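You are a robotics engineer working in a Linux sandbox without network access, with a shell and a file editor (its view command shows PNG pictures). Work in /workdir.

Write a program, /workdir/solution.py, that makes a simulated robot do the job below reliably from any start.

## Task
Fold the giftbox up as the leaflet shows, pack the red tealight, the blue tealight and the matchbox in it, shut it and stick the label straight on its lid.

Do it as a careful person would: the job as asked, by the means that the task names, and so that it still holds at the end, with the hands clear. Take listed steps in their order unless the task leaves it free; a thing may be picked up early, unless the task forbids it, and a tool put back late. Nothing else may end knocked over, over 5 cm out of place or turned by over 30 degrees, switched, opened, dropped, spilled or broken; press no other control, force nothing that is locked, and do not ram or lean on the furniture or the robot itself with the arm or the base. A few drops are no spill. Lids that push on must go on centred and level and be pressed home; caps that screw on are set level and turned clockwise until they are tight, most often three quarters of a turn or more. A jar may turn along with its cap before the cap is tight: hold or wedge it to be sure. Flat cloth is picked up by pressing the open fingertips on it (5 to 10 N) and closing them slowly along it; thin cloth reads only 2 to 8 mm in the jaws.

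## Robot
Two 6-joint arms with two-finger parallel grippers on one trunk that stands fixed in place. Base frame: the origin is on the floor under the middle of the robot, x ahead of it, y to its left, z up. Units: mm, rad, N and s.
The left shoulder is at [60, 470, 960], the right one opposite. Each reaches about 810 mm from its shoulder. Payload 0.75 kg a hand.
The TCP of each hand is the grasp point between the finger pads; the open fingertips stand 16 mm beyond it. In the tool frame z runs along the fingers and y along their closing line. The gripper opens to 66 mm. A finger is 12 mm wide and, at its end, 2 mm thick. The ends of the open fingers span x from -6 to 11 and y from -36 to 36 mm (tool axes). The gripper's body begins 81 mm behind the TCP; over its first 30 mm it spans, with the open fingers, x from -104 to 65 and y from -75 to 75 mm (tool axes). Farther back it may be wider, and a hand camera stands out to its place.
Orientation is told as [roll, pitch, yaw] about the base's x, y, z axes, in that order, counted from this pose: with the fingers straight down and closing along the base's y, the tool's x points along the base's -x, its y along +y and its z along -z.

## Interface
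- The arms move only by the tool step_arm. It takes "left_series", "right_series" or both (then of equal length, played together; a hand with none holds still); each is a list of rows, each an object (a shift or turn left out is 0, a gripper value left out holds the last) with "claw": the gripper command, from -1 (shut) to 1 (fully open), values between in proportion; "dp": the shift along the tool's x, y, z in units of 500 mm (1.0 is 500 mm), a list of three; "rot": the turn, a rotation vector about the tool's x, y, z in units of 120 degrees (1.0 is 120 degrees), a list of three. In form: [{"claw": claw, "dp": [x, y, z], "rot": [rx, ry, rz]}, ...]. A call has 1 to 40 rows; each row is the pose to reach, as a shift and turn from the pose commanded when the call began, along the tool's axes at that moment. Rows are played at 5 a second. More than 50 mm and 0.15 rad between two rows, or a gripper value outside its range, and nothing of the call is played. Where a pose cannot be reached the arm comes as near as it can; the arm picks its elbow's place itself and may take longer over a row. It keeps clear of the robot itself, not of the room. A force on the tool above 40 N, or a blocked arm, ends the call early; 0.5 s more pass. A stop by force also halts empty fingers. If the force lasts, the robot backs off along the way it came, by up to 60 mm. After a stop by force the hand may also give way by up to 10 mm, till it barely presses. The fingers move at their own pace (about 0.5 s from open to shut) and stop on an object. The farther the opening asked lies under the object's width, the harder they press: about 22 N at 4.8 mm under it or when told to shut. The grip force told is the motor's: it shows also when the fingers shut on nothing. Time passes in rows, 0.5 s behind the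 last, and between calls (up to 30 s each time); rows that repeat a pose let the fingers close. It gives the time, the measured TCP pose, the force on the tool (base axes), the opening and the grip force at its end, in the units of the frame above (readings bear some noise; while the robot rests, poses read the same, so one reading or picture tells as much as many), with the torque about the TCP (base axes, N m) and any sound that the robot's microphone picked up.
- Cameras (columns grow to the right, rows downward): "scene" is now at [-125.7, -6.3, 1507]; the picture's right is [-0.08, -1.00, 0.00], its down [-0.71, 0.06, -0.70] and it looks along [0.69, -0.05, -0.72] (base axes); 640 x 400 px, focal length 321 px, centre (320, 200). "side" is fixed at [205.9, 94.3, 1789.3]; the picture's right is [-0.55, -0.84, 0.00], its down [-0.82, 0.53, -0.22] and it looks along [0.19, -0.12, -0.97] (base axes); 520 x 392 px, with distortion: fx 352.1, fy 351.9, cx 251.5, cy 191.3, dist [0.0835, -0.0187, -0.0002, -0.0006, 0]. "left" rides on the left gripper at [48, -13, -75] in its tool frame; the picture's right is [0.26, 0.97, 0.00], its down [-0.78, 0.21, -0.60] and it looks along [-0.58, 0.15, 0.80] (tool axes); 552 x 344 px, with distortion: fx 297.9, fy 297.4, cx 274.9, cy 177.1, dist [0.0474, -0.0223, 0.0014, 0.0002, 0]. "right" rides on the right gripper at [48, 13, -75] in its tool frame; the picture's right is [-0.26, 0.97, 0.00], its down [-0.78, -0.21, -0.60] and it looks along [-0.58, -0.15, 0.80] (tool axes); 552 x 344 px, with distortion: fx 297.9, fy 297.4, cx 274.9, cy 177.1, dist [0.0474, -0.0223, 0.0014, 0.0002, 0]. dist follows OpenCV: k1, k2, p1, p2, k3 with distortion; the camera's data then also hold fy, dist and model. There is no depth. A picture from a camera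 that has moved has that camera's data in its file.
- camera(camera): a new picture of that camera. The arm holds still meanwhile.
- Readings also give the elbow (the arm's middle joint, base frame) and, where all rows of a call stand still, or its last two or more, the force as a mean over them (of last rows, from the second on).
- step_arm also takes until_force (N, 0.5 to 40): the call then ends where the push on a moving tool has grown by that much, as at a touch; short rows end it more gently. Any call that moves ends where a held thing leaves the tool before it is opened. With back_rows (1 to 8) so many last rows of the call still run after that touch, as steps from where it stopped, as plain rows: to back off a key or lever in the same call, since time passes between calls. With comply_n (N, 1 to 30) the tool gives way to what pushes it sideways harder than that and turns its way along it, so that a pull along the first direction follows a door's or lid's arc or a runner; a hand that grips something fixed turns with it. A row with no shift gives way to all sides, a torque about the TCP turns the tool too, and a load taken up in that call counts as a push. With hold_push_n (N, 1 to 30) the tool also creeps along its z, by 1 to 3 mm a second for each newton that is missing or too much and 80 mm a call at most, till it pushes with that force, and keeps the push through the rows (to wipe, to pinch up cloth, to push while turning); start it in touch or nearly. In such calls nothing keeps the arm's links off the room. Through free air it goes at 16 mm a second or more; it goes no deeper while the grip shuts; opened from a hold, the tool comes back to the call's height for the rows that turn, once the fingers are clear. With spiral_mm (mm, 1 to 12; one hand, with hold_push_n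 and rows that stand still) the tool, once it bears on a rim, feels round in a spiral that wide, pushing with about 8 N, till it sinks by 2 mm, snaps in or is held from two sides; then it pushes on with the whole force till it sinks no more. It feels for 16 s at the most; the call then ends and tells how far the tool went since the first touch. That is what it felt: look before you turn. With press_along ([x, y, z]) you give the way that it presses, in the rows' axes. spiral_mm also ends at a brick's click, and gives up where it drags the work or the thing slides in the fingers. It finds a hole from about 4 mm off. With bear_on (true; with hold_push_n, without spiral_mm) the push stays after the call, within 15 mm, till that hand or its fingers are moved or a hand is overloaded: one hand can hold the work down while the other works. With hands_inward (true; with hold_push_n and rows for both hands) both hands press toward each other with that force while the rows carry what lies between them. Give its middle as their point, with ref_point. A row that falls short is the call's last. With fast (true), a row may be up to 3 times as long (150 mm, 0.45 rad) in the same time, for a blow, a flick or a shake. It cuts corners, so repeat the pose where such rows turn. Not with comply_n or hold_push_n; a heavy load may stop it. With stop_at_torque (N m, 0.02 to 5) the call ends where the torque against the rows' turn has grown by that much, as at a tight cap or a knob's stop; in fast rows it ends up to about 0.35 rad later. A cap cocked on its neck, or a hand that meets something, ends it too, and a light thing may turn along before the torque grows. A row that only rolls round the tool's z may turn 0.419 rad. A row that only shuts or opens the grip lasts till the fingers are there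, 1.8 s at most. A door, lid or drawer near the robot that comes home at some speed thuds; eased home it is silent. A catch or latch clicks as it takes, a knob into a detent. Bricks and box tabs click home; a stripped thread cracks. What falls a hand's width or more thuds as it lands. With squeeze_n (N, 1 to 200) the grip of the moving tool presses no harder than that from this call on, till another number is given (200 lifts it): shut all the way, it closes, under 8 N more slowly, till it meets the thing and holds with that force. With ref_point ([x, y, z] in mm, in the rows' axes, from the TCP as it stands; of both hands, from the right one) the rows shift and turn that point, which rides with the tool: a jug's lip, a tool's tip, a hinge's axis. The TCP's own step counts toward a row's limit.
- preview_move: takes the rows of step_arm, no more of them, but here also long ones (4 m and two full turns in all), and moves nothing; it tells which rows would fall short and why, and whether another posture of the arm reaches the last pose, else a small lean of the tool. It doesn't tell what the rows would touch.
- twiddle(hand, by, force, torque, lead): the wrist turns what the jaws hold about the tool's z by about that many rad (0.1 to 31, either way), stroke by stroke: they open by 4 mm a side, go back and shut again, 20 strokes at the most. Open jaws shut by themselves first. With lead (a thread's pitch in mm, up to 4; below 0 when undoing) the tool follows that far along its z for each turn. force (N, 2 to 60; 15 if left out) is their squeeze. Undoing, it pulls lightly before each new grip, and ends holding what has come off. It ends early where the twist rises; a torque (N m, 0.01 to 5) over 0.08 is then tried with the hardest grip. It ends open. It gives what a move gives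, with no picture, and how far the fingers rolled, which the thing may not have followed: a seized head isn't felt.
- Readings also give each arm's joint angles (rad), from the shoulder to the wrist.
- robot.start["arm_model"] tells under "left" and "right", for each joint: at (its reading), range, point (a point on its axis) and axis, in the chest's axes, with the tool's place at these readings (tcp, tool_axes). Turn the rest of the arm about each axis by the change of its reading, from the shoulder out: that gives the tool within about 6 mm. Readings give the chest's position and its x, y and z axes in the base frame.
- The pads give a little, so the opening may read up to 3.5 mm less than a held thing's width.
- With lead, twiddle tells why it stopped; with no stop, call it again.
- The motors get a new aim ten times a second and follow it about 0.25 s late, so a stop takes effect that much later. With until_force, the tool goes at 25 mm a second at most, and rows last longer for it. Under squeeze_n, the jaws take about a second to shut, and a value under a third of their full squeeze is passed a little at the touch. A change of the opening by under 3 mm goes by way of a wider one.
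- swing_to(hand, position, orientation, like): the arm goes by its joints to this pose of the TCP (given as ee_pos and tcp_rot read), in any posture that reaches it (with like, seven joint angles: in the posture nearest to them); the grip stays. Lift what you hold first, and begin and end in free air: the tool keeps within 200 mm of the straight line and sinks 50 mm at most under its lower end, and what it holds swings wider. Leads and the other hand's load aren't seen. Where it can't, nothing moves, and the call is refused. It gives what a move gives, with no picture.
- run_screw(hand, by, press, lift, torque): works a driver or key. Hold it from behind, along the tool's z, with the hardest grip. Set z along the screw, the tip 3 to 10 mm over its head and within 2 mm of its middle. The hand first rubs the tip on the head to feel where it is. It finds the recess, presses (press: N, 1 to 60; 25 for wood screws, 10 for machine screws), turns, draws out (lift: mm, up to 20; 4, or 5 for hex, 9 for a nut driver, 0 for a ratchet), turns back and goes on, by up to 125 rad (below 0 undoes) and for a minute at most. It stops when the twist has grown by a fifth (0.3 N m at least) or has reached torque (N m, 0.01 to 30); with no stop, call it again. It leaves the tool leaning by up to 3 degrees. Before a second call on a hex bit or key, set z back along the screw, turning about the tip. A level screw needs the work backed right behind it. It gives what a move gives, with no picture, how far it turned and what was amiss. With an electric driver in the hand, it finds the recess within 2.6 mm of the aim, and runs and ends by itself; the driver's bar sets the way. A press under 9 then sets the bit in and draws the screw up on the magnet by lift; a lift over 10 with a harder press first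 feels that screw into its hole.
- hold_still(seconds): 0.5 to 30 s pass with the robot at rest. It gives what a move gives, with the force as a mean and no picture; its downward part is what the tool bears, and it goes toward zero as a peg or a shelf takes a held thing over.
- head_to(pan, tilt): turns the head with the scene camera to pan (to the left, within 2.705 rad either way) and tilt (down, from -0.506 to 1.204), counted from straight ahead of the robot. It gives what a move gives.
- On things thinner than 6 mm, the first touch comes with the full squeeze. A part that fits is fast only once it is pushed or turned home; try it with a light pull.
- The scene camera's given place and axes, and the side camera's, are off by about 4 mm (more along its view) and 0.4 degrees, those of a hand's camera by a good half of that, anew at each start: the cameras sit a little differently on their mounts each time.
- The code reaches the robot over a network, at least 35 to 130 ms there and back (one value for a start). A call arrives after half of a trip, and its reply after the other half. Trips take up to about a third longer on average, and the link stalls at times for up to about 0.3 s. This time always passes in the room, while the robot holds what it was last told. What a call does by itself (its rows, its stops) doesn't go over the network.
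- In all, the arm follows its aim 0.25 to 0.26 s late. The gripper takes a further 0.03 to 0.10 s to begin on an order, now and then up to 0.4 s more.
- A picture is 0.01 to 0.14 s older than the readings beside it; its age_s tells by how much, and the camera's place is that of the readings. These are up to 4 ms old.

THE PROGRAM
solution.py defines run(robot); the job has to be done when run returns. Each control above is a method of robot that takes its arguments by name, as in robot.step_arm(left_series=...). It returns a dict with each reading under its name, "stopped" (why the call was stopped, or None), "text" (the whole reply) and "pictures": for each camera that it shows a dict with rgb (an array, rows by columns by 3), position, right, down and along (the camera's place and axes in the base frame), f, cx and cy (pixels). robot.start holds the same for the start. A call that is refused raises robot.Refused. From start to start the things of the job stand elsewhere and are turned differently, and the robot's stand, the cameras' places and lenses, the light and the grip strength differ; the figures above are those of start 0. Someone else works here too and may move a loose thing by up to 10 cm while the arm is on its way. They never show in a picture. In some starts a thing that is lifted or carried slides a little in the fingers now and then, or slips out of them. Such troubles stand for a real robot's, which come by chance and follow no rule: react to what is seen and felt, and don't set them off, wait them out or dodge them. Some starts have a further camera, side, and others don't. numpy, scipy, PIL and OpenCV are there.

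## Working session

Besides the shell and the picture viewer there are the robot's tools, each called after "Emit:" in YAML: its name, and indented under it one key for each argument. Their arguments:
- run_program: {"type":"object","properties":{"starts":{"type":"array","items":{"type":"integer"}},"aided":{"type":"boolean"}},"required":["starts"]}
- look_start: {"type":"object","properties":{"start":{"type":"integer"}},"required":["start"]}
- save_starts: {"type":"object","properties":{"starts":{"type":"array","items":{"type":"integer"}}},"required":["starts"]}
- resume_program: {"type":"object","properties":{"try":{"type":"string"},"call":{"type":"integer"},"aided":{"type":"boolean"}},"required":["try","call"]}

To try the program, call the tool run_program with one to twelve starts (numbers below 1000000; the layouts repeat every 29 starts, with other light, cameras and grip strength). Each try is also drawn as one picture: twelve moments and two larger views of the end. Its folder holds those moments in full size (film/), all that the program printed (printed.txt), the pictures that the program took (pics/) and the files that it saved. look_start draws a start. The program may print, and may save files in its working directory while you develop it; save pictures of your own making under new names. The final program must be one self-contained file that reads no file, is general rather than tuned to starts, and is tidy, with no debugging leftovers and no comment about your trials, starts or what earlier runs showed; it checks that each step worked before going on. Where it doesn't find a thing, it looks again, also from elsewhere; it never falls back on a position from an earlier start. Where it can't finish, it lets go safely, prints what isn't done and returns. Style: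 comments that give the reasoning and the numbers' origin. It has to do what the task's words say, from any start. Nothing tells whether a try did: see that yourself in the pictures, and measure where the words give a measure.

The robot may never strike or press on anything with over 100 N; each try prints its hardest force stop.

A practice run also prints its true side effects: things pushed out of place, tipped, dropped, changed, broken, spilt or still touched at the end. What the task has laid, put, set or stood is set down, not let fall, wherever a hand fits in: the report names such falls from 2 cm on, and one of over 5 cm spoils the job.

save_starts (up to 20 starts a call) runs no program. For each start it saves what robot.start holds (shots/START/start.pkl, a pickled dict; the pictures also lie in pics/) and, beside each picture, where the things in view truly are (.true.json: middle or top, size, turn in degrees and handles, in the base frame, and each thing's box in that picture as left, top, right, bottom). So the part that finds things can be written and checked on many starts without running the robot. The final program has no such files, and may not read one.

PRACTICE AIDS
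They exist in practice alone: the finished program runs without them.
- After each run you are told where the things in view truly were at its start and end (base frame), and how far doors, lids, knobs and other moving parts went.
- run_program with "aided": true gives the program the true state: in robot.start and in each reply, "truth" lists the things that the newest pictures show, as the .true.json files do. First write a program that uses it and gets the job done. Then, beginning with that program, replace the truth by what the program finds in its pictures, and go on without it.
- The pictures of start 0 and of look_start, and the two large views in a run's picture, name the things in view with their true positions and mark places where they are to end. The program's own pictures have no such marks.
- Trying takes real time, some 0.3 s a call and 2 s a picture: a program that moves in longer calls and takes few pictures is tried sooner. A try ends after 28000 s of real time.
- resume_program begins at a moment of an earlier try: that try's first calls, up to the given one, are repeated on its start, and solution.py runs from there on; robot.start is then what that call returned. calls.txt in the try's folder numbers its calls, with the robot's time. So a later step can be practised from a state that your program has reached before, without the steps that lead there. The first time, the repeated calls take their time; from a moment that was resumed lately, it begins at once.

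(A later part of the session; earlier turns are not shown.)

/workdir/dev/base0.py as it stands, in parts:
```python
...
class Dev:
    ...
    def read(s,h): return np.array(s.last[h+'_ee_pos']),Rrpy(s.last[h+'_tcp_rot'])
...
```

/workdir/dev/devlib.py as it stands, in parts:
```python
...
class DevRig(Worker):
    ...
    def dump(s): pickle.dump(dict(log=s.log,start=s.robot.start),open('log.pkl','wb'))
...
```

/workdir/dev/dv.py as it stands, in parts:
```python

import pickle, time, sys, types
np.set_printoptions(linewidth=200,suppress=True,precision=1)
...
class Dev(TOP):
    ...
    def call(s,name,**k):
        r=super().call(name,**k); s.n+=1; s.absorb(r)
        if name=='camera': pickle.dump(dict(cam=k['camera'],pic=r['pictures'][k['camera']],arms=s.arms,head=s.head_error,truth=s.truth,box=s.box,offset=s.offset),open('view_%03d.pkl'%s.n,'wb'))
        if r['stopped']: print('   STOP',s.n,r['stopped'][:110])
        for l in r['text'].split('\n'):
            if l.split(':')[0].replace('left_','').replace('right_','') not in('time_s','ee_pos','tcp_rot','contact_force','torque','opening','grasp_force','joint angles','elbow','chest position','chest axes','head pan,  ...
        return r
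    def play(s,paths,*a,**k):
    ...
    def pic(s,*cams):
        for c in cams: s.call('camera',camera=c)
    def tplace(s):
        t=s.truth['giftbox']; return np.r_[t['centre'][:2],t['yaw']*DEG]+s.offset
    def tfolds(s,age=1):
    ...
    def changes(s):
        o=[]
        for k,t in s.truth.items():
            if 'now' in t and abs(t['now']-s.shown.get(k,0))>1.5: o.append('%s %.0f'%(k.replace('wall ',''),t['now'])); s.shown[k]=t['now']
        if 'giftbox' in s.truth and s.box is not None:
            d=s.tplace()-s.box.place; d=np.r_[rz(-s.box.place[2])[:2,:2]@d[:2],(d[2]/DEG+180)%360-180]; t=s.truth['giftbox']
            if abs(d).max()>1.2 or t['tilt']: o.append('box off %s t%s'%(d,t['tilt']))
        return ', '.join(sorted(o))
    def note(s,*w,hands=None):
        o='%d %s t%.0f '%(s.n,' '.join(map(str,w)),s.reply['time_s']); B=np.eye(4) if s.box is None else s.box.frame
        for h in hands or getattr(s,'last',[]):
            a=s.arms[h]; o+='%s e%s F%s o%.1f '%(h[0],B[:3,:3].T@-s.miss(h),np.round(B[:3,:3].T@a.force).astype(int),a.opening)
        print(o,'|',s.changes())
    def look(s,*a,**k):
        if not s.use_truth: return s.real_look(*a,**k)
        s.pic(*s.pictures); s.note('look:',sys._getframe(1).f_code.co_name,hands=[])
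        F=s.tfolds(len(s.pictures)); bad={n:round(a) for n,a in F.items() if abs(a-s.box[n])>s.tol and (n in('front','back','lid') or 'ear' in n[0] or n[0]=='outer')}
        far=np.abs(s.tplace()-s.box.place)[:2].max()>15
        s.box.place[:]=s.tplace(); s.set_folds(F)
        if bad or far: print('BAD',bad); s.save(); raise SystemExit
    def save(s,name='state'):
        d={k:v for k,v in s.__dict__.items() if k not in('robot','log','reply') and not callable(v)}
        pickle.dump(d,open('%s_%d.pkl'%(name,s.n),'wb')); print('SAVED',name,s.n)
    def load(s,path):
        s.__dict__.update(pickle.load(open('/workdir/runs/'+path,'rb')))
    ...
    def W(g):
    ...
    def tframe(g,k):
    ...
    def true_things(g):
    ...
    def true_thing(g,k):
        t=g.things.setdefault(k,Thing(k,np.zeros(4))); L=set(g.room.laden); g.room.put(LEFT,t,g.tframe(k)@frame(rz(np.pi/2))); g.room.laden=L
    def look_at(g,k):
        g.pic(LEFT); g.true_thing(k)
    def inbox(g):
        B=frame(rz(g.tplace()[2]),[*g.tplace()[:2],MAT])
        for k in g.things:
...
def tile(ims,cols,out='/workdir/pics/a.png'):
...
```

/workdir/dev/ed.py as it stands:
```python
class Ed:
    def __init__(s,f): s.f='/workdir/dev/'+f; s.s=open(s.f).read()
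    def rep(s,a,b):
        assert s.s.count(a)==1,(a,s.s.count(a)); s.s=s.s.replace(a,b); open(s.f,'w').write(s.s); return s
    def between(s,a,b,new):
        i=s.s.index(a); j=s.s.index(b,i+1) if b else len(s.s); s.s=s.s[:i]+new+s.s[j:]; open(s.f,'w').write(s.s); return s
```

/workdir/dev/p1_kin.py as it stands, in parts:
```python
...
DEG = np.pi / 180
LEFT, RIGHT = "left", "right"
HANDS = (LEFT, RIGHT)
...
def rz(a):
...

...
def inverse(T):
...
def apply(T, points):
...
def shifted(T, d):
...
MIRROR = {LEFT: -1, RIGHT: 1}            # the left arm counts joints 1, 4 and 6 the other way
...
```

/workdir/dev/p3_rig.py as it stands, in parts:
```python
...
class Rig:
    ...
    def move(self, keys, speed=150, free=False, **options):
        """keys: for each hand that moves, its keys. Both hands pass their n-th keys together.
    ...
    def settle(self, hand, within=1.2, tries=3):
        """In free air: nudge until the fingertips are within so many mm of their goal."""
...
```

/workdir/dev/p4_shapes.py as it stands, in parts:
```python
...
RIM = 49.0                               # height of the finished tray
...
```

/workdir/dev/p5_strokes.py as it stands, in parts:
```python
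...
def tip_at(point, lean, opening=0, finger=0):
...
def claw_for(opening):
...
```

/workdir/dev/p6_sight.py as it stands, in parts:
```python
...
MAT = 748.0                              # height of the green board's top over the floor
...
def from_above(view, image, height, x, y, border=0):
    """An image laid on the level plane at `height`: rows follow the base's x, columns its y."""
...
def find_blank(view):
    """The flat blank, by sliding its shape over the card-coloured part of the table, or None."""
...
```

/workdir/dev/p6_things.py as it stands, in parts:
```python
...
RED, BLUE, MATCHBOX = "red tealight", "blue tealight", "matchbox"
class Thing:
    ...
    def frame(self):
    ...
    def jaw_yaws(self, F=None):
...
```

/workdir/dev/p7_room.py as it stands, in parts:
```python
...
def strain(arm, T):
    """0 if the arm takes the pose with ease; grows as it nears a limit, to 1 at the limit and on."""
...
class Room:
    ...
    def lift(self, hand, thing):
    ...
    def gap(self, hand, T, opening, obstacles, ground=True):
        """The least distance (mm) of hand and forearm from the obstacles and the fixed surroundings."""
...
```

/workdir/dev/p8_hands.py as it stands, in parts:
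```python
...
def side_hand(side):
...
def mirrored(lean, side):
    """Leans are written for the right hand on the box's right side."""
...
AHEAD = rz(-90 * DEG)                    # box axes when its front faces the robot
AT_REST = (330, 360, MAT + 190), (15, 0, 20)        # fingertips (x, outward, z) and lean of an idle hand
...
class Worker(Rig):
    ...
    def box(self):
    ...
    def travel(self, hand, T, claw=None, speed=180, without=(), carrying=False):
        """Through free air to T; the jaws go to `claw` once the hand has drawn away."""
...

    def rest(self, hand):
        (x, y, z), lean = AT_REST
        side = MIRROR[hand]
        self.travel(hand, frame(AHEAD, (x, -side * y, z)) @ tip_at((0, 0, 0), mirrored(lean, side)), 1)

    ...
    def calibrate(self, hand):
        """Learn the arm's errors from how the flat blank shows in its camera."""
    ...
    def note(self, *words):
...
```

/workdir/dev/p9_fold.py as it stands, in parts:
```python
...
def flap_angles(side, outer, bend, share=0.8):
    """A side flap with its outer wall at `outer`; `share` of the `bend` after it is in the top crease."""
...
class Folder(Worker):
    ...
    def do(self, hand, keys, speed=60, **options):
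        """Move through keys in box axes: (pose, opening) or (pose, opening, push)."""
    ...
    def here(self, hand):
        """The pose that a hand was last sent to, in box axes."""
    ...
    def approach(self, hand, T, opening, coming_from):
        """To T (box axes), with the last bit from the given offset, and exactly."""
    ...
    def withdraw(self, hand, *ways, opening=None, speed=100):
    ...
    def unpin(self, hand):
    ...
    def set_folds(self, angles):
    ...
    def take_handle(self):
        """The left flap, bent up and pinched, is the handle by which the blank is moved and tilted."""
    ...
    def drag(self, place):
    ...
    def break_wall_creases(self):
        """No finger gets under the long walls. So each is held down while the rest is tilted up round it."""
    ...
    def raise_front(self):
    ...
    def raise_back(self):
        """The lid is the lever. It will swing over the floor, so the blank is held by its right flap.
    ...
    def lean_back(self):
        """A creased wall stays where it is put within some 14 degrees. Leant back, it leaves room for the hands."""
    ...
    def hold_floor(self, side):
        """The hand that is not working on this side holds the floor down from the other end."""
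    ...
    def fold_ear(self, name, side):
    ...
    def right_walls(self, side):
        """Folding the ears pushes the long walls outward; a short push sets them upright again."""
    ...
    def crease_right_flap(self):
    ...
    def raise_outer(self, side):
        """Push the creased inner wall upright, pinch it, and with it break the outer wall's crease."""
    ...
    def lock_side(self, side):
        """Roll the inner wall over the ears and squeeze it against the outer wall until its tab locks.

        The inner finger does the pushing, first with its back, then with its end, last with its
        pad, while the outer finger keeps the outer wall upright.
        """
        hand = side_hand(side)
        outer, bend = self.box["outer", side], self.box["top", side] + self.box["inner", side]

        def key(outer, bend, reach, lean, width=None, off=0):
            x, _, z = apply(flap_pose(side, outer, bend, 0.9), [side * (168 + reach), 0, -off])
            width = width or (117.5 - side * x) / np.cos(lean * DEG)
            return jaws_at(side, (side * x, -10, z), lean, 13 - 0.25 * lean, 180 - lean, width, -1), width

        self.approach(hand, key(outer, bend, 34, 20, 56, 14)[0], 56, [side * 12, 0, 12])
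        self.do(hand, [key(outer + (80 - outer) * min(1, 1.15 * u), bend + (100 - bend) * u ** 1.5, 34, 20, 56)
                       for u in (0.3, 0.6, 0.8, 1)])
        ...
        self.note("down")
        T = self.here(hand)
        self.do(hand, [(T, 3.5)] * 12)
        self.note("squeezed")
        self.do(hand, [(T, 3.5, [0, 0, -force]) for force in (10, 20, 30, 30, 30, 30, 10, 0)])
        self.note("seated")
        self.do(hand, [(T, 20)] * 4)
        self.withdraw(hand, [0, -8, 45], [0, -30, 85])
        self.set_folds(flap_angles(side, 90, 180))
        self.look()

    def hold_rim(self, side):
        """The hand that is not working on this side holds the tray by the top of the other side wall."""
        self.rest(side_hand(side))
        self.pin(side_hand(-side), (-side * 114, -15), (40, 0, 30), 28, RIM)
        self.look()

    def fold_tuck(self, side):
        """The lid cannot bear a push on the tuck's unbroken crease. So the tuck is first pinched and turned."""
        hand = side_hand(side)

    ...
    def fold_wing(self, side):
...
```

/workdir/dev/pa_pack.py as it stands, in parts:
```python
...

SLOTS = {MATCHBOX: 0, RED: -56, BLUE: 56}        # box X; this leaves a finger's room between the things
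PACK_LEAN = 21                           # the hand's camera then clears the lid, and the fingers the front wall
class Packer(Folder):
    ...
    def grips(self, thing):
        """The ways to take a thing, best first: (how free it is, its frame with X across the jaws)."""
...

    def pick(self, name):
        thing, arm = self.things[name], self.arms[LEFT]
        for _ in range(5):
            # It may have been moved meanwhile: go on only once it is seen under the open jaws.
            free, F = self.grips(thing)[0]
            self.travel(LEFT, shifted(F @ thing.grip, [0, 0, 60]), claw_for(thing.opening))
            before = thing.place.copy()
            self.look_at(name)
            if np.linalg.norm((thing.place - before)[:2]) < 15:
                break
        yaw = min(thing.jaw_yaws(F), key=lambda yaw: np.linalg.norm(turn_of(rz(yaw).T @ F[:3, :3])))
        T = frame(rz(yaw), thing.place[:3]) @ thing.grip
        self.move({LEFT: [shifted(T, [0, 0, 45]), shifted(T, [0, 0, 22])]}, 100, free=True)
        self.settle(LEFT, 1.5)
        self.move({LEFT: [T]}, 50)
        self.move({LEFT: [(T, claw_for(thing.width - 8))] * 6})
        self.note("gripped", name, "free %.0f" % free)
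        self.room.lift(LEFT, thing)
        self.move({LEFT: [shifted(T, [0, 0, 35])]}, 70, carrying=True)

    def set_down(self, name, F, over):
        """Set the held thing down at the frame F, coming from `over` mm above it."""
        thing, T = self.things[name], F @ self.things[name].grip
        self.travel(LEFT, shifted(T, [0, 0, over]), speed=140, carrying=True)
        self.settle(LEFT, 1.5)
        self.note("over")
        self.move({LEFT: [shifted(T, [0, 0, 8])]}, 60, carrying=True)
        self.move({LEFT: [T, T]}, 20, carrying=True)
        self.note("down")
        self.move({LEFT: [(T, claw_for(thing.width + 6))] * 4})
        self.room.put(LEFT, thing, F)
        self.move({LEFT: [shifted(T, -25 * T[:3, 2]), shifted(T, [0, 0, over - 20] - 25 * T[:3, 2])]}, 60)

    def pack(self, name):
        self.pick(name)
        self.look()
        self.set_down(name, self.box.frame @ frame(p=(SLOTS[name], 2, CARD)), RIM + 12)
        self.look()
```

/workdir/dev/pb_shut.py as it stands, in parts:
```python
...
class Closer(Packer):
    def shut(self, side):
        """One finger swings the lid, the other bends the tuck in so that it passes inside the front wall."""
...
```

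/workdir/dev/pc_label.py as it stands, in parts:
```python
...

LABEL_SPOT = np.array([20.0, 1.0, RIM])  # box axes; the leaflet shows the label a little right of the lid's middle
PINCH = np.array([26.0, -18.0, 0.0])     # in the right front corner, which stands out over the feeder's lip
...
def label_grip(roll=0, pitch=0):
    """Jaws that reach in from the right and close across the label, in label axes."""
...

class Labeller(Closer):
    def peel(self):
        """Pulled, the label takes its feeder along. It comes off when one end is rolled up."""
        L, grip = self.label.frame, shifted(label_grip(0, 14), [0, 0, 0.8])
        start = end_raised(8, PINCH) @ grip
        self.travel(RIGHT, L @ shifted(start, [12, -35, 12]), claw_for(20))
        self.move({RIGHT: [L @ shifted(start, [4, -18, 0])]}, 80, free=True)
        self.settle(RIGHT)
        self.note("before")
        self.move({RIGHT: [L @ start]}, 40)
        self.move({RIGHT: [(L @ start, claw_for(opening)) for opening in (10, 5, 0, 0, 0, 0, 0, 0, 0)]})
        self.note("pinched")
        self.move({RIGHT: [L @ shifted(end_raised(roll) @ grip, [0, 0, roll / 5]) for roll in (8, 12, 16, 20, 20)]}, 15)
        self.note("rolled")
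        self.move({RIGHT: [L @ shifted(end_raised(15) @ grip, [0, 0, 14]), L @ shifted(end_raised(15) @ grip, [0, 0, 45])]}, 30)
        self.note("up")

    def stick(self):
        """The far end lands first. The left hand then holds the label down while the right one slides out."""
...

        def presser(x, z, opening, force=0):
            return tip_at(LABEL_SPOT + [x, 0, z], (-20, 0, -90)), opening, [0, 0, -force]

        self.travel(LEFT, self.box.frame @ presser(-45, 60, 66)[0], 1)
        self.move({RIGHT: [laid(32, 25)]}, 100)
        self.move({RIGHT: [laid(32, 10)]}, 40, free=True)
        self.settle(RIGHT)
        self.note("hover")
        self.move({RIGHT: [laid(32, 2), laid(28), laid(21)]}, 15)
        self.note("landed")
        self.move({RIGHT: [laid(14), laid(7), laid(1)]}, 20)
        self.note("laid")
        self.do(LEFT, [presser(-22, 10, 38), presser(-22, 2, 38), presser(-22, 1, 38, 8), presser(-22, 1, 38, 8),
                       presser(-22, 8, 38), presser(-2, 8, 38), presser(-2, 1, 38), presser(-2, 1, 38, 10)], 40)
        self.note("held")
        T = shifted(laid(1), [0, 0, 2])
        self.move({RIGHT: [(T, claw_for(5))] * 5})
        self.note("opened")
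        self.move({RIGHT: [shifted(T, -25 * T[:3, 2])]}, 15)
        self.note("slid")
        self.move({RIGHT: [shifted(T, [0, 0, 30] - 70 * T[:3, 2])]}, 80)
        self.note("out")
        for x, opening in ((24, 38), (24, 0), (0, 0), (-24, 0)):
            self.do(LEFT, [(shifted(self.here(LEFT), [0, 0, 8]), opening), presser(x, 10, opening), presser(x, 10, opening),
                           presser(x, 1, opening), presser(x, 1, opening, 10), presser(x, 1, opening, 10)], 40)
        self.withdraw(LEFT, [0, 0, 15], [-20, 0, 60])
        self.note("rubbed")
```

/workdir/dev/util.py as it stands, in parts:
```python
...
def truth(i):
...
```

Emit:
resume_program:
  try: "090_start13"
  call: 427
  aided: true

```text
start 13: the program ran to its end; ended at 954 s after 42 calls; force stops 0; side effects: none; picture: runs/093_start13/film.png
truly, at the start (base frame, mm): giftbox middle [386.0, -19.0, 749.0], turned -90.0 degrees; red tealight middle [321.0, 325.0, 759.0], turned -3.0 degrees; giftbox inside top [390.0, -19.0, 750.0], turned -90.0 degrees; blue tealight middle [585.0, 296.0, 759.0], turned 100.0 degrees; matchbox middle [468.0, 309.0, 756.0], turned -104.0 degrees; label middle [441.0, -324.0, 823.0], turned -90.0 degrees; giftbox front wall middle [317.0, -19.0, 749.0], turned to 0.0 degrees (shut 90.0, open 0.0); giftbox right front ear middle [319.0, -152.0, 749.0], turned to -0.0 degrees (shut 90.0, open 0.0); giftbox right outer wall middle [387.0, -159.0, 749.0], turned to 0.0 degrees (shut 90.0, open 0.0); giftbox left inner wall middle [386.0, 171.0, 749.0], turned to -0.0 degrees (shut 90.0, open 0.0); giftbox right wall top middle [387.0, -185.0, 749.0], turned to -0.0 degrees (shut 90.0, open 0.0); giftbox left wall top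 middle [386.0, 146.0, 749.0], turned to -0.0 degrees (shut 90.0, open 0.0); giftbox right inner wall middle [387.0, -210.0, 749.0], turned to -0.0 degrees (shut 90.0, open 0.0); giftbox left outer wall middle [386.0, 120.0, 749.0], turned to 0.0 degrees (shut 90.0, open 0.0); giftbox back wall middle [456.0, -19.0, 749.0], turned to -0.0 degrees (shut 90.0, open 0.0); giftbox right back ear middle [454.0, -152.0, 749.0], turned to 0.0 degrees (shut 90.0, open 0.0)
truly, at the end (base frame, mm): giftbox middle [388.0, 47.0, 749.0], turned -92.0 degrees; red tealight middle [323.0, 326.0, 759.0], turned -3.0 degrees; giftbox inside top [392.0, 47.0, 750.0], turned -92.0 degrees; blue tealight middle [587.0, 297.0, 759.0], turned 100.0 degrees; matchbox middle [470.0, 310.0, 756.0], turned -104.0 degrees; label middle [387.0, 31.0, 795.0], turned -91.0 degrees; giftbox lid middle [388.0, 47.0, 794.0], turned to 91.0 degrees (shut 90.0, open 0.0); giftbox right wall top middle [385.0, -67.0, 796.0], turned to 88.6 degrees (shut 90.0, open 0.0); giftbox right front ear middle [358.0, -66.0, 771.0], turned to 89.4 degrees (shut 90.0, open 0.0); giftbox right lid wing middle [384.0, -60.0, 777.0], turned to 90.5 degrees (shut 90.0, open 0.0); giftbox right inner wall middle [385.0, -64.0, 773.0], turned to 90.6 degrees (shut 90.0, open 0.0); giftbox right outer wall middle [385.0, -69.0, 773.0], turned to 89.4 degrees (shut 90.0, open 0.0); giftbox back wall middle [433.0, 46.0, 773.0], turned to 91.6 degrees (shut 90.0, open 0.0); giftbox left wall top middle [391.0, 161.0, 796.0], turned to 91.5 degrees (shut 90.0, open 0.0); giftbox tuck flap middle [343.0, 48.0, 771.0], turned to 88.5 degrees (shut 90.0, open 0.0); giftbox front wall middle [341.0, 48.0, 772.0], turned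 to 88.8 degrees (shut 90.0, open 0.0)
truly, parts that move: giftbox front wall turns from 90 (shut) to 0 (open) degrees: 0 at the start, 0 to 88.8 on the way, 88.8 at the end; giftbox right front ear turns from 90 (shut) to 0 (open) degrees: -0 at the start, -0 to 89.4 on the way, 89.4 at the end; giftbox right outer wall turns from 90 (shut) to 0 (open) degrees: 0 at the start, 0 to 89.4 on the way, 89.4 at the end; giftbox left inner wall turns from 90 (shut) to 0 (open) degrees: -0 at the start, -0 to 87.6 on the way, 87.6 at the end; giftbox right wall top turns from 90 (shut) to 0 (open) degrees: -0 at the start, -0 to 88.6 on the way, 88.6 at the end; giftbox left wall top turns from 90 (shut) to 0 (open) degrees: -0 at the start, -0 to 91.5 on the way, 91.5 at the end; giftbox right inner wall turns from 90 (shut) to 0 (open) degrees: -0 at the start, -0 to 90.6 on the way, 90.6 at the end; giftbox left outer wall turns from 90 (shut) to 0 (open) degrees: 0 at the start, 0 to 89.4 on the way, 89.4 at the end
432 look: run t901 r e[-0.7  0.5  3.3] F[-1  5  0] o66.1  | 
436 before t908 r e[-0.4  0.2 -0.5] F[ 1  3 -4] o19.8  | 
     label [368.2  54.5  75. ] [442.0, -323.0, 823.0] yaw 2 tilt 0 [823.0, 824.0] age 0 feeder [494.0, -323.0, 785.0]
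440 pinched t912 r e[1.2 1.8 1.3] F[2 0 2] o0.0  | 
     label [368.2  54.5  79. ] [442.0, -323.0, 827.0] yaw 2 tilt 0 [823.0, 832.0] age 0 feeder [494.0, -323.0, 785.0]
442 rolled t916 r e[1.  1.3 0. ] F[ 0  1 -3] o0.0  | 
     label [367.2  54.4  84. ] [442.0, -322.0, 832.0] yaw 2 tilt 9 [823.0, 842.0] age 0 feeder [494.0, -323.0, 785.0]
444 up t919 r e[-2.   0.7 -1.2] F[ 0  4 -4] o0.0  | 
     label [367.3  53.4 113. ] [441.0, -322.0, 861.0] yaw 4 tilt 23 [842.0, 880.0] age 0 feeder [494.0, -323.0, 785.0]
SAVED state 446
450 hover t928 r e[-0.4 -0.1 -0.2] F[ 1 -1  2] o0.0  | 
     label [11. -1. 77.] [399.0, 36.0, 825.0] yaw 0 tilt 33 [805.0, 844.0] age 0 feeder [494.0, -323.0, 785.0]
452 landed t931 r e[-1.  -1.1  1.3] F[-1  1  2] o0.0  | 
     label [13. -2. 63.] [398.0, 34.0, 811.0] yaw 0 tilt 24 [795.0, 827.0] age 0 feeder [494.0, -323.0, 785.0]
454 laid t933 r e[-0.3 -0.6  0.7] F[ 1 -1  3] o0.0  | 
     label [15.  -1.9 54. ] [398.0, 32.0, 802.0] yaw 0 tilt 3 [795.0, 809.0] age 0 feeder [494.0, -323.0, 785.0]
456 held t936 l e[-1.  -1.   1.1] F[-6 -4 13] o37.5  | 
     label [15.  -1.9 54. ] [398.0, 32.0, 802.0] yaw 0 tilt 1 [796.0, 809.0] age 0 feeder [494.0, -323.0, 785.0]
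458 opened t938 r e[ 0.4 -0.3 -0.8] F[-3  2 -4] o4.3  | 
     label [16.  -1.8 54. ] [398.0, 31.0, 802.0] yaw 1 tilt 3 [793.0, 810.0] age 0 feeder [494.0, -323.0, 785.0]
460 slid t941 r e[-1.1 -1.3 -1.1] F[-4  2 -4] o4.3  | 
     label [18.  -1.8 48. ] [398.0, 29.0, 796.0] yaw 1 tilt 3 [793.0, 798.0] age 0 feeder [494.0, -323.0, 785.0]
462 out t942 r e[-1.4 -2.5 -0.3] F[-3  2 -3] o4.3  | 
     label [18.  -1.8 48. ] [398.0, 29.0, 796.0] yaw 1 tilt 3 [793.0, 798.0] age 0 feeder [494.0, -323.0, 785.0]
468 rubbed t954 l e[-0.1 -1.6 -2.2] F[ 4  5 -2] o0.0  | 
     label [ 16.4 -12.8  47. ] [387.0, 31.0, 795.0] yaw 1 tilt 3 [794.0, 797.0] age 0 feeder [494.0, -323.0, 785.0]
SAVED state 469
```

```bash
cd /workdir/dev
cat > t.py <<'E'
exec(open('lib.py').read())
ims=[]
for f in sorted(glob.glob('/workdir/runs/093_start13/view_*.pkl')):
    d=pickle.load(open(f,'rb'))
    if d['cam']!='scene' and not 456<int(f[-7:-4])<461: ims.append(d['pic']['rgb'][::-1,::-1,::-1]); print(f[-7:-4])
tile(ims,3)
E
python3 t.py
```

```text
431
432
438
446
451
453
455
461
463
469
```

View /workdir/pics/a.png

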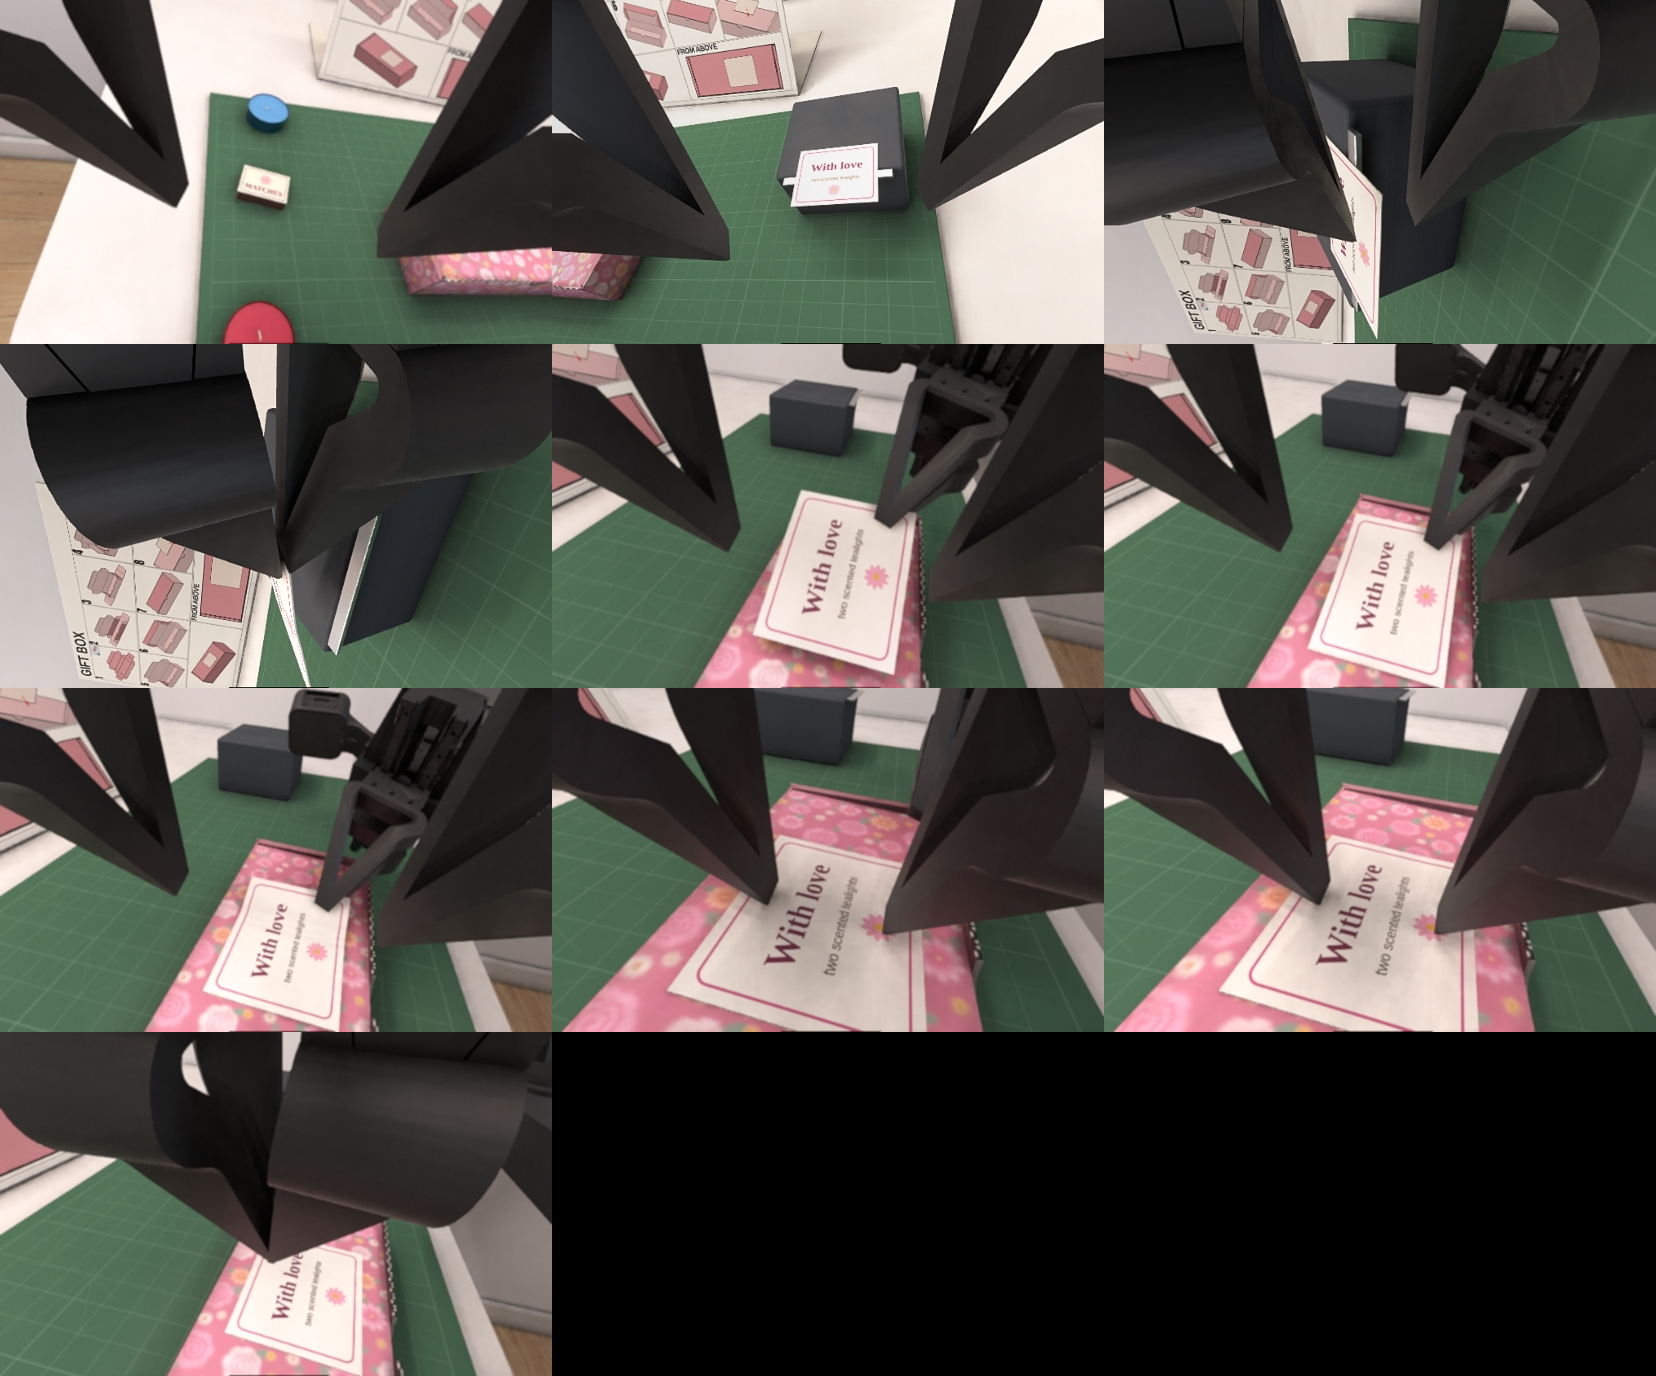

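```bash
cd /workdir/dev; python3 - <<'E'
exec(open('ed.py').read())
e=Ed('pc_label.py')
e.rep("np.array([20.0, 1.0, RIM])","np.array([20.0, 1.0, 47.5])")
e.rep('''            self.do(LEFT, [(shifted(self.here(LEFT), [0, 0, 8]), opening), presser(x, 10, opening), presser(x, 10, opening),
                           presser(x, 1, opening), presser(x, 1, opening, 10), presser(x, 1, opening, 10)], 40)
''','''            self.withdraw(LEFT, [0, 0, 12], speed=40)
            self.do(LEFT, [presser(x, 12, opening)] * 3 + [presser(x, 2, opening)] + [presser(x, 1, opening, 10)] * 3, 40)
''')
e.rep('''        L, grip = self.label.frame, shifted(label_grip(0, 14), [0, 0, 0.8])
''','''        self.look_at_label()
        L, grip = self.label.frame, shifted(label_grip(0, 14), [0, 0, 0.8])
''')
e.rep('''class Labeller(Closer):
''','''class Labeller(Closer):
    def label_views(self):
        """From two sides, with the wrist much as it will be for the pinch, so that its errors cancel."""
        views = []
        for roll, pitch, way in ((25, 55, [25, -15, 60]), (10, 40, [20, -25, 30])):
            self.travel(RIGHT, self.label.frame @ shifted(label_grip(roll, pitch), way), 1)
            views.append(self.view(RIGHT))
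        return views

''')
e.rep('''        self.note("hover")
''','''        self.note("hover")
        self.look_at_held()
''')
e=Ed('p9_fold.py')
e.rep('''        hand = side_hand(side)
        outer, bend = self.box["outer", side], self.box["top", side] + self.box["inner", side]
''','''        hand, self.heard = side_hand(side), ""
        outer, bend = self.box["outer", side], self.box["top", side] + self.box["inner", side]
''')
e.rep('''        self.set_folds(flap_angles(side, 90, 180))
        self.look()
''','''        self.set_folds(flap_angles(side, 90, 180))
        self.look()

    def press_home(self, side):
        """A tab that stands in its slot without having clicked is pushed home from above."""
        hand = side_hand(side)
        T = tip_at((side * 111, -8, RIM + 2), mirrored((0, -15, 90), side))
        self.approach(hand, shifted(T, [0, 0, 6]), 0, [0, 0, 15])
        self.do(hand, [(T, 0)] + [(T, 0, [0, 0, -force]) for force in (10, 10, 20, 20, 25, 25, 10, 0)], 30)
        self.note("pressed home")
        self.withdraw(hand, [0, -8, 45], [0, -30, 85])
''')
e=Ed('p8_hands.py')
e.rep('''    def rest(self, hand):
        (x, y, z), lean = AT_REST
        side = MIRROR[hand]
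        self.travel(hand, frame(AHEAD, (x, -side * y, z)) @''','''    def rest(self, hand, aside=0):
        (x, y, z), lean = AT_REST
        side = MIRROR[hand]
        self.travel(hand, frame(AHEAD, (x, -side * (y + aside), z)) @''')
e=Ed('pa_pack.py')
e.rep("RED: -56, BLUE: 56","RED: -57, BLUE: 57")
e.rep("claw_for(thing.width + 6)","claw_for(thing.width + 5)")
e.between("    def pick(self, name):","    def set_down(",'''    def pick(self, name):
        """The thing may be moved at any time, so it is looked at twice on the way down."""
        thing, arm = self.things[name], self.arms[LEFT]
        free, F = self.grips(thing)[0]
        for height, leeway in ((65, 25), (thing.height + 8, 3)):
            T = F @ thing.grip
            self.travel(LEFT, shifted(T, [0, 0, height]), claw_for(thing.opening), without=[name] * (height < 65))
            self.look_at(name)
            if np.linalg.norm(thing.place[:2] - F[:2, 3]) > leeway:
                self.note("moved", name, thing.place[:2] - F[:2, 3])
                self.move({LEFT: [shifted(arm.goal, [0, 0, 80 - height])]})
                self.look_at(name)
                return self.pick(name)
            F = frame(rz(max(thing.jaw_yaws(), key=lambda yaw: np.trace(rz(yaw).T @ F[:3, :3]))), thing.place[:3])
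        T = F @ thing.grip
        self.move({LEFT: [shifted(T, [0, 0, thing.height])]}, 50, free=True)
        self.settle(LEFT, 1.5)
        self.move({LEFT: [T]}, 50)
        self.move({LEFT: [(T, claw_for(thing.width - 8))] * 6})
        self.note("gripped", name, "free %.0f" % free)
        if not self.holds(thing):
            self.move({LEFT: [(T, claw_for(thing.opening))] * 3 + [shifted(T, [0, 0, 65])]}, 70)
            self.look_at(name)
            return self.pick(name)
        self.room.lift(LEFT, thing)
        self.move({LEFT: [shifted(T, [0, 0, 35])]}, 70, carrying=True)

    def holds(self, thing):
        """The pads give by about 2 mm; empty jaws close on to the 8 mm less that were asked."""
        return abs(self.arms[LEFT].opening - (thing.width - 2)) < 3.5

    def clear_away(self, places):
        """Things that lie where the blank or the left hand will be are set aside on the board."""
        def leeway(points):
            x, y = np.array([(points - place[:2]) @ rz(place[2])[:2, :2] for place in places]).transpose(2, 0, 1)
            # How far the hand reaches beside the left flap and beside the lid, plus a thing's radius.
            return np.minimum(-235 - x, np.maximum(-280 - x, np.abs(y) - 90)).min(0)

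        for name in sorted(self.things, key=lambda name: leeway(self.things[name].place[None, :2])[0], reverse=True):
            thing = self.things[name]
            if leeway(thing.place[None, :2])[0] >= 0:
                continue
            self.pick(name)
            yaw = np.arctan2(*(self.arms[LEFT].goal @ inverse(thing.grip))[1::-1, 0])
            apart = np.min([np.linalg.norm(self.board - other.place[:2], axis=1)
                            for other in self.things.values() if other is not thing], 0)
            worth = np.minimum(np.minimum(leeway(self.board), apart - 72), 10)
            worth -= 0.02 * np.linalg.norm(self.board - thing.place[:2], axis=1)
            obstacles = self.room.obstacles(LEFT)
            spots = [frame(rz(yaw + by * DEG), [*self.board[k], MAT]) for k in np.argsort(-worth)[:60]
                     for by in (0, 45, -45, 90, -90)]
            F = next(F for F in spots if strain(self.arms[LEFT], F @ thing.grip) < 0.3
                     and self.room.gap(LEFT, F @ thing.grip, thing.opening, obstacles, ground=False) > 8)
            self.set_down(name, F, 35)
            self.note("parked", name, F[:2, 3], leeway(F[None, :2, 3]))

''')
E
cat > pd_job.py <<'E'


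# ---------------------------------------------------------------- the job

class Job(Labeller):
    def survey(self):
        self.call("head_to", pan=0, tilt=0.88)
        for hand in HANDS:
            self.rest(hand, 190)
        view = self.view("scene")
        self.room.box = find_blank(view)
        self.find_things(view)
        for hand in HANDS:
            self.calibrate(hand)
            self.rest(hand)

    def working_place(self):
        """Square to the robot, within both arms' reach, with room for the right hand beside the feeder."""
        return np.array([max(385, self.box.place[0] - 22), self.label.frame[1, 3] + 365, -90 * DEG])

    def run(self):
        self.survey()
        self.note("surveyed")
        place = self.working_place()
        self.clear_away([self.box.place, place])
        self.look()
        self.take_handle()
        self.drag(place)
        self.break_wall_creases()
        self.raise_front()
        self.raise_back()
        self.hold_floor(-1)
        self.lean_back()
        for name in ("back ear", "front ear"):
            self.fold_ear(name, -1)
        self.unpin(RIGHT)
        self.hold_floor(1)
        for name in ("back ear", "front ear"):
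            self.fold_ear(name, 1)
        self.crease_right_flap()
        for side in (1, -1):
            if side < 0:
                self.unpin(LEFT)
                self.hold_floor(side)
            self.raise_outer(side)
            self.right_walls(side)
            self.lock_side(side)
            if "click" not in self.heard:
                self.press_home(side)
        self.unpin(RIGHT)
        self.rest(RIGHT)
        for name in SLOTS:
            self.pack(name)
        side = -1 if self.box.place[1] > 0 else 1
        self.hold_rim(side)
        self.fold_tuck(side)
        self.fold_wing(side)
        self.unpin(side_hand(-side))
        self.hold_rim(-side)
        self.fold_wing(-side)
        self.unpin(side_hand(side))
        self.hold_rim(side)
        self.shut(side)
        self.unpin(side_hand(-side))
        for hand in HANDS:
            self.rest(hand)
        self.look()
        self.peel()
        self.stick()
        for hand in HANDS:
            self.rest(hand)
        self.look()
E
python3 - <<'E'
exec(open('/workdir/dev/ed.py').read())
e=Ed('dv.py')
e.rep("    def look_at(g,k):",'''    def find_things(g,view):
        t=g.truth['giftbox']; g.pivot=np.r_[t['centre'][:2],0]; g.offset=g.box.place-[*t['centre'][:2],t['yaw']*DEG]; g.offset[2]=(g.offset[2]+np.pi)%(2*np.pi)-np.pi
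        g.true_things(); g.label=types.SimpleNamespace(frame=g.tframe('label'))
        x,y=np.arange(200,700,8.),np.arange(0,560,8.); m=from_above(view,view.magenta<-.25,MAT,x,y)>.5
        m=cv2.fillConvexPoly(np.zeros(m.shape,np.uint8),cv2.convexHull(np.argwhere(m)[:,::-1].astype(np.int32)),1)
        i,j=np.nonzero(ndimage.distance_transform_edt(m)*8>30); g.board=np.c_[x[i],y[j]]
    def look_at_label(g): g.label_views(); g.label.frame=g.tframe('label')
    def look_at_held(g): g.pic(LEFT,'scene')
    def look_at(g,k):''')
e.rep("        t=s.truth['giftbox']; return np.r_[t['centre'][:2],t['yaw']*DEG]+s.offset","        t=s.truth['giftbox']; return np.r_[apply(s.W(),t['centre'])[:2],t['yaw']*DEG+s.offset[2]]")
e.rep("        g.pic(LEFT); g.true_thing(k)","        g.pic(LEFT)\n        if g.truth[k]['n']<g.n: g.pic('scene')\n        g.true_thing(k)")
e.rep("if name=='camera': pickle.dump(dict(","if name=='camera': pickle.dump(dict(n=s.n,where=[f.function for f in inspect.stack(0)[1:7]],things=s.things,pivot=getattr(s,'pivot',None),")
e.rep("import pickle, time, sys, types","import pickle, time, sys, types, inspect")
e.rep("        print(o,'|',s.changes())","        o+='| '+s.changes(); open('log.txt','a').write(o+'\\n')\n        if not s.quiet: print(o)")
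e.rep("        if bad or far: print('BAD',bad); s.save(); raise SystemExit","        s.save()\n        if bad or far: print('BAD',s.n,sys._getframe(1).f_code.co_name,bad,far); raise SystemExit")
e.rep("; print('SAVED',name,s.n)","")
e.rep("and 'joints allow' not in l and not l.startswith('stopped'): print('   TEXT',s.n,l[:160])","and 'joints allow' not in l and not l.startswith('stopped'): (print if not s.quiet else lambda *a:open('log.txt','a').write(' '.join(map(str,a))+'\\n'))('   TEXT',s.n,l[:160])")
e.rep("        if r['stopped']: print('   STOP',s.n,r['stopped'][:110])","        if r['stopped']:\n            open('log.txt','a').write('   STOP %d %s\\n'%(s.n,r['stopped'][:110]))\n            if not s.quiet or 'left the' not in r['stopped']: print('   STOP',s.n,r['stopped'][:110])")
E
cat > f7.py <<'E'
def run(robot):
    g=Dev(robot); g.quiet=True; g.pictures=('left','right','scene'); t=time.time()
    try: g.run(); g.inbox()
    except Mishap as e: print('MISHAP',g.n,e,[f.function for f in inspect.trace(0)][1:5])
    print('cpu %.0f real %.0f'%(time.process_time(),time.time()-t))
E
./mk.sh f7.py
```

```text
(no output)
```

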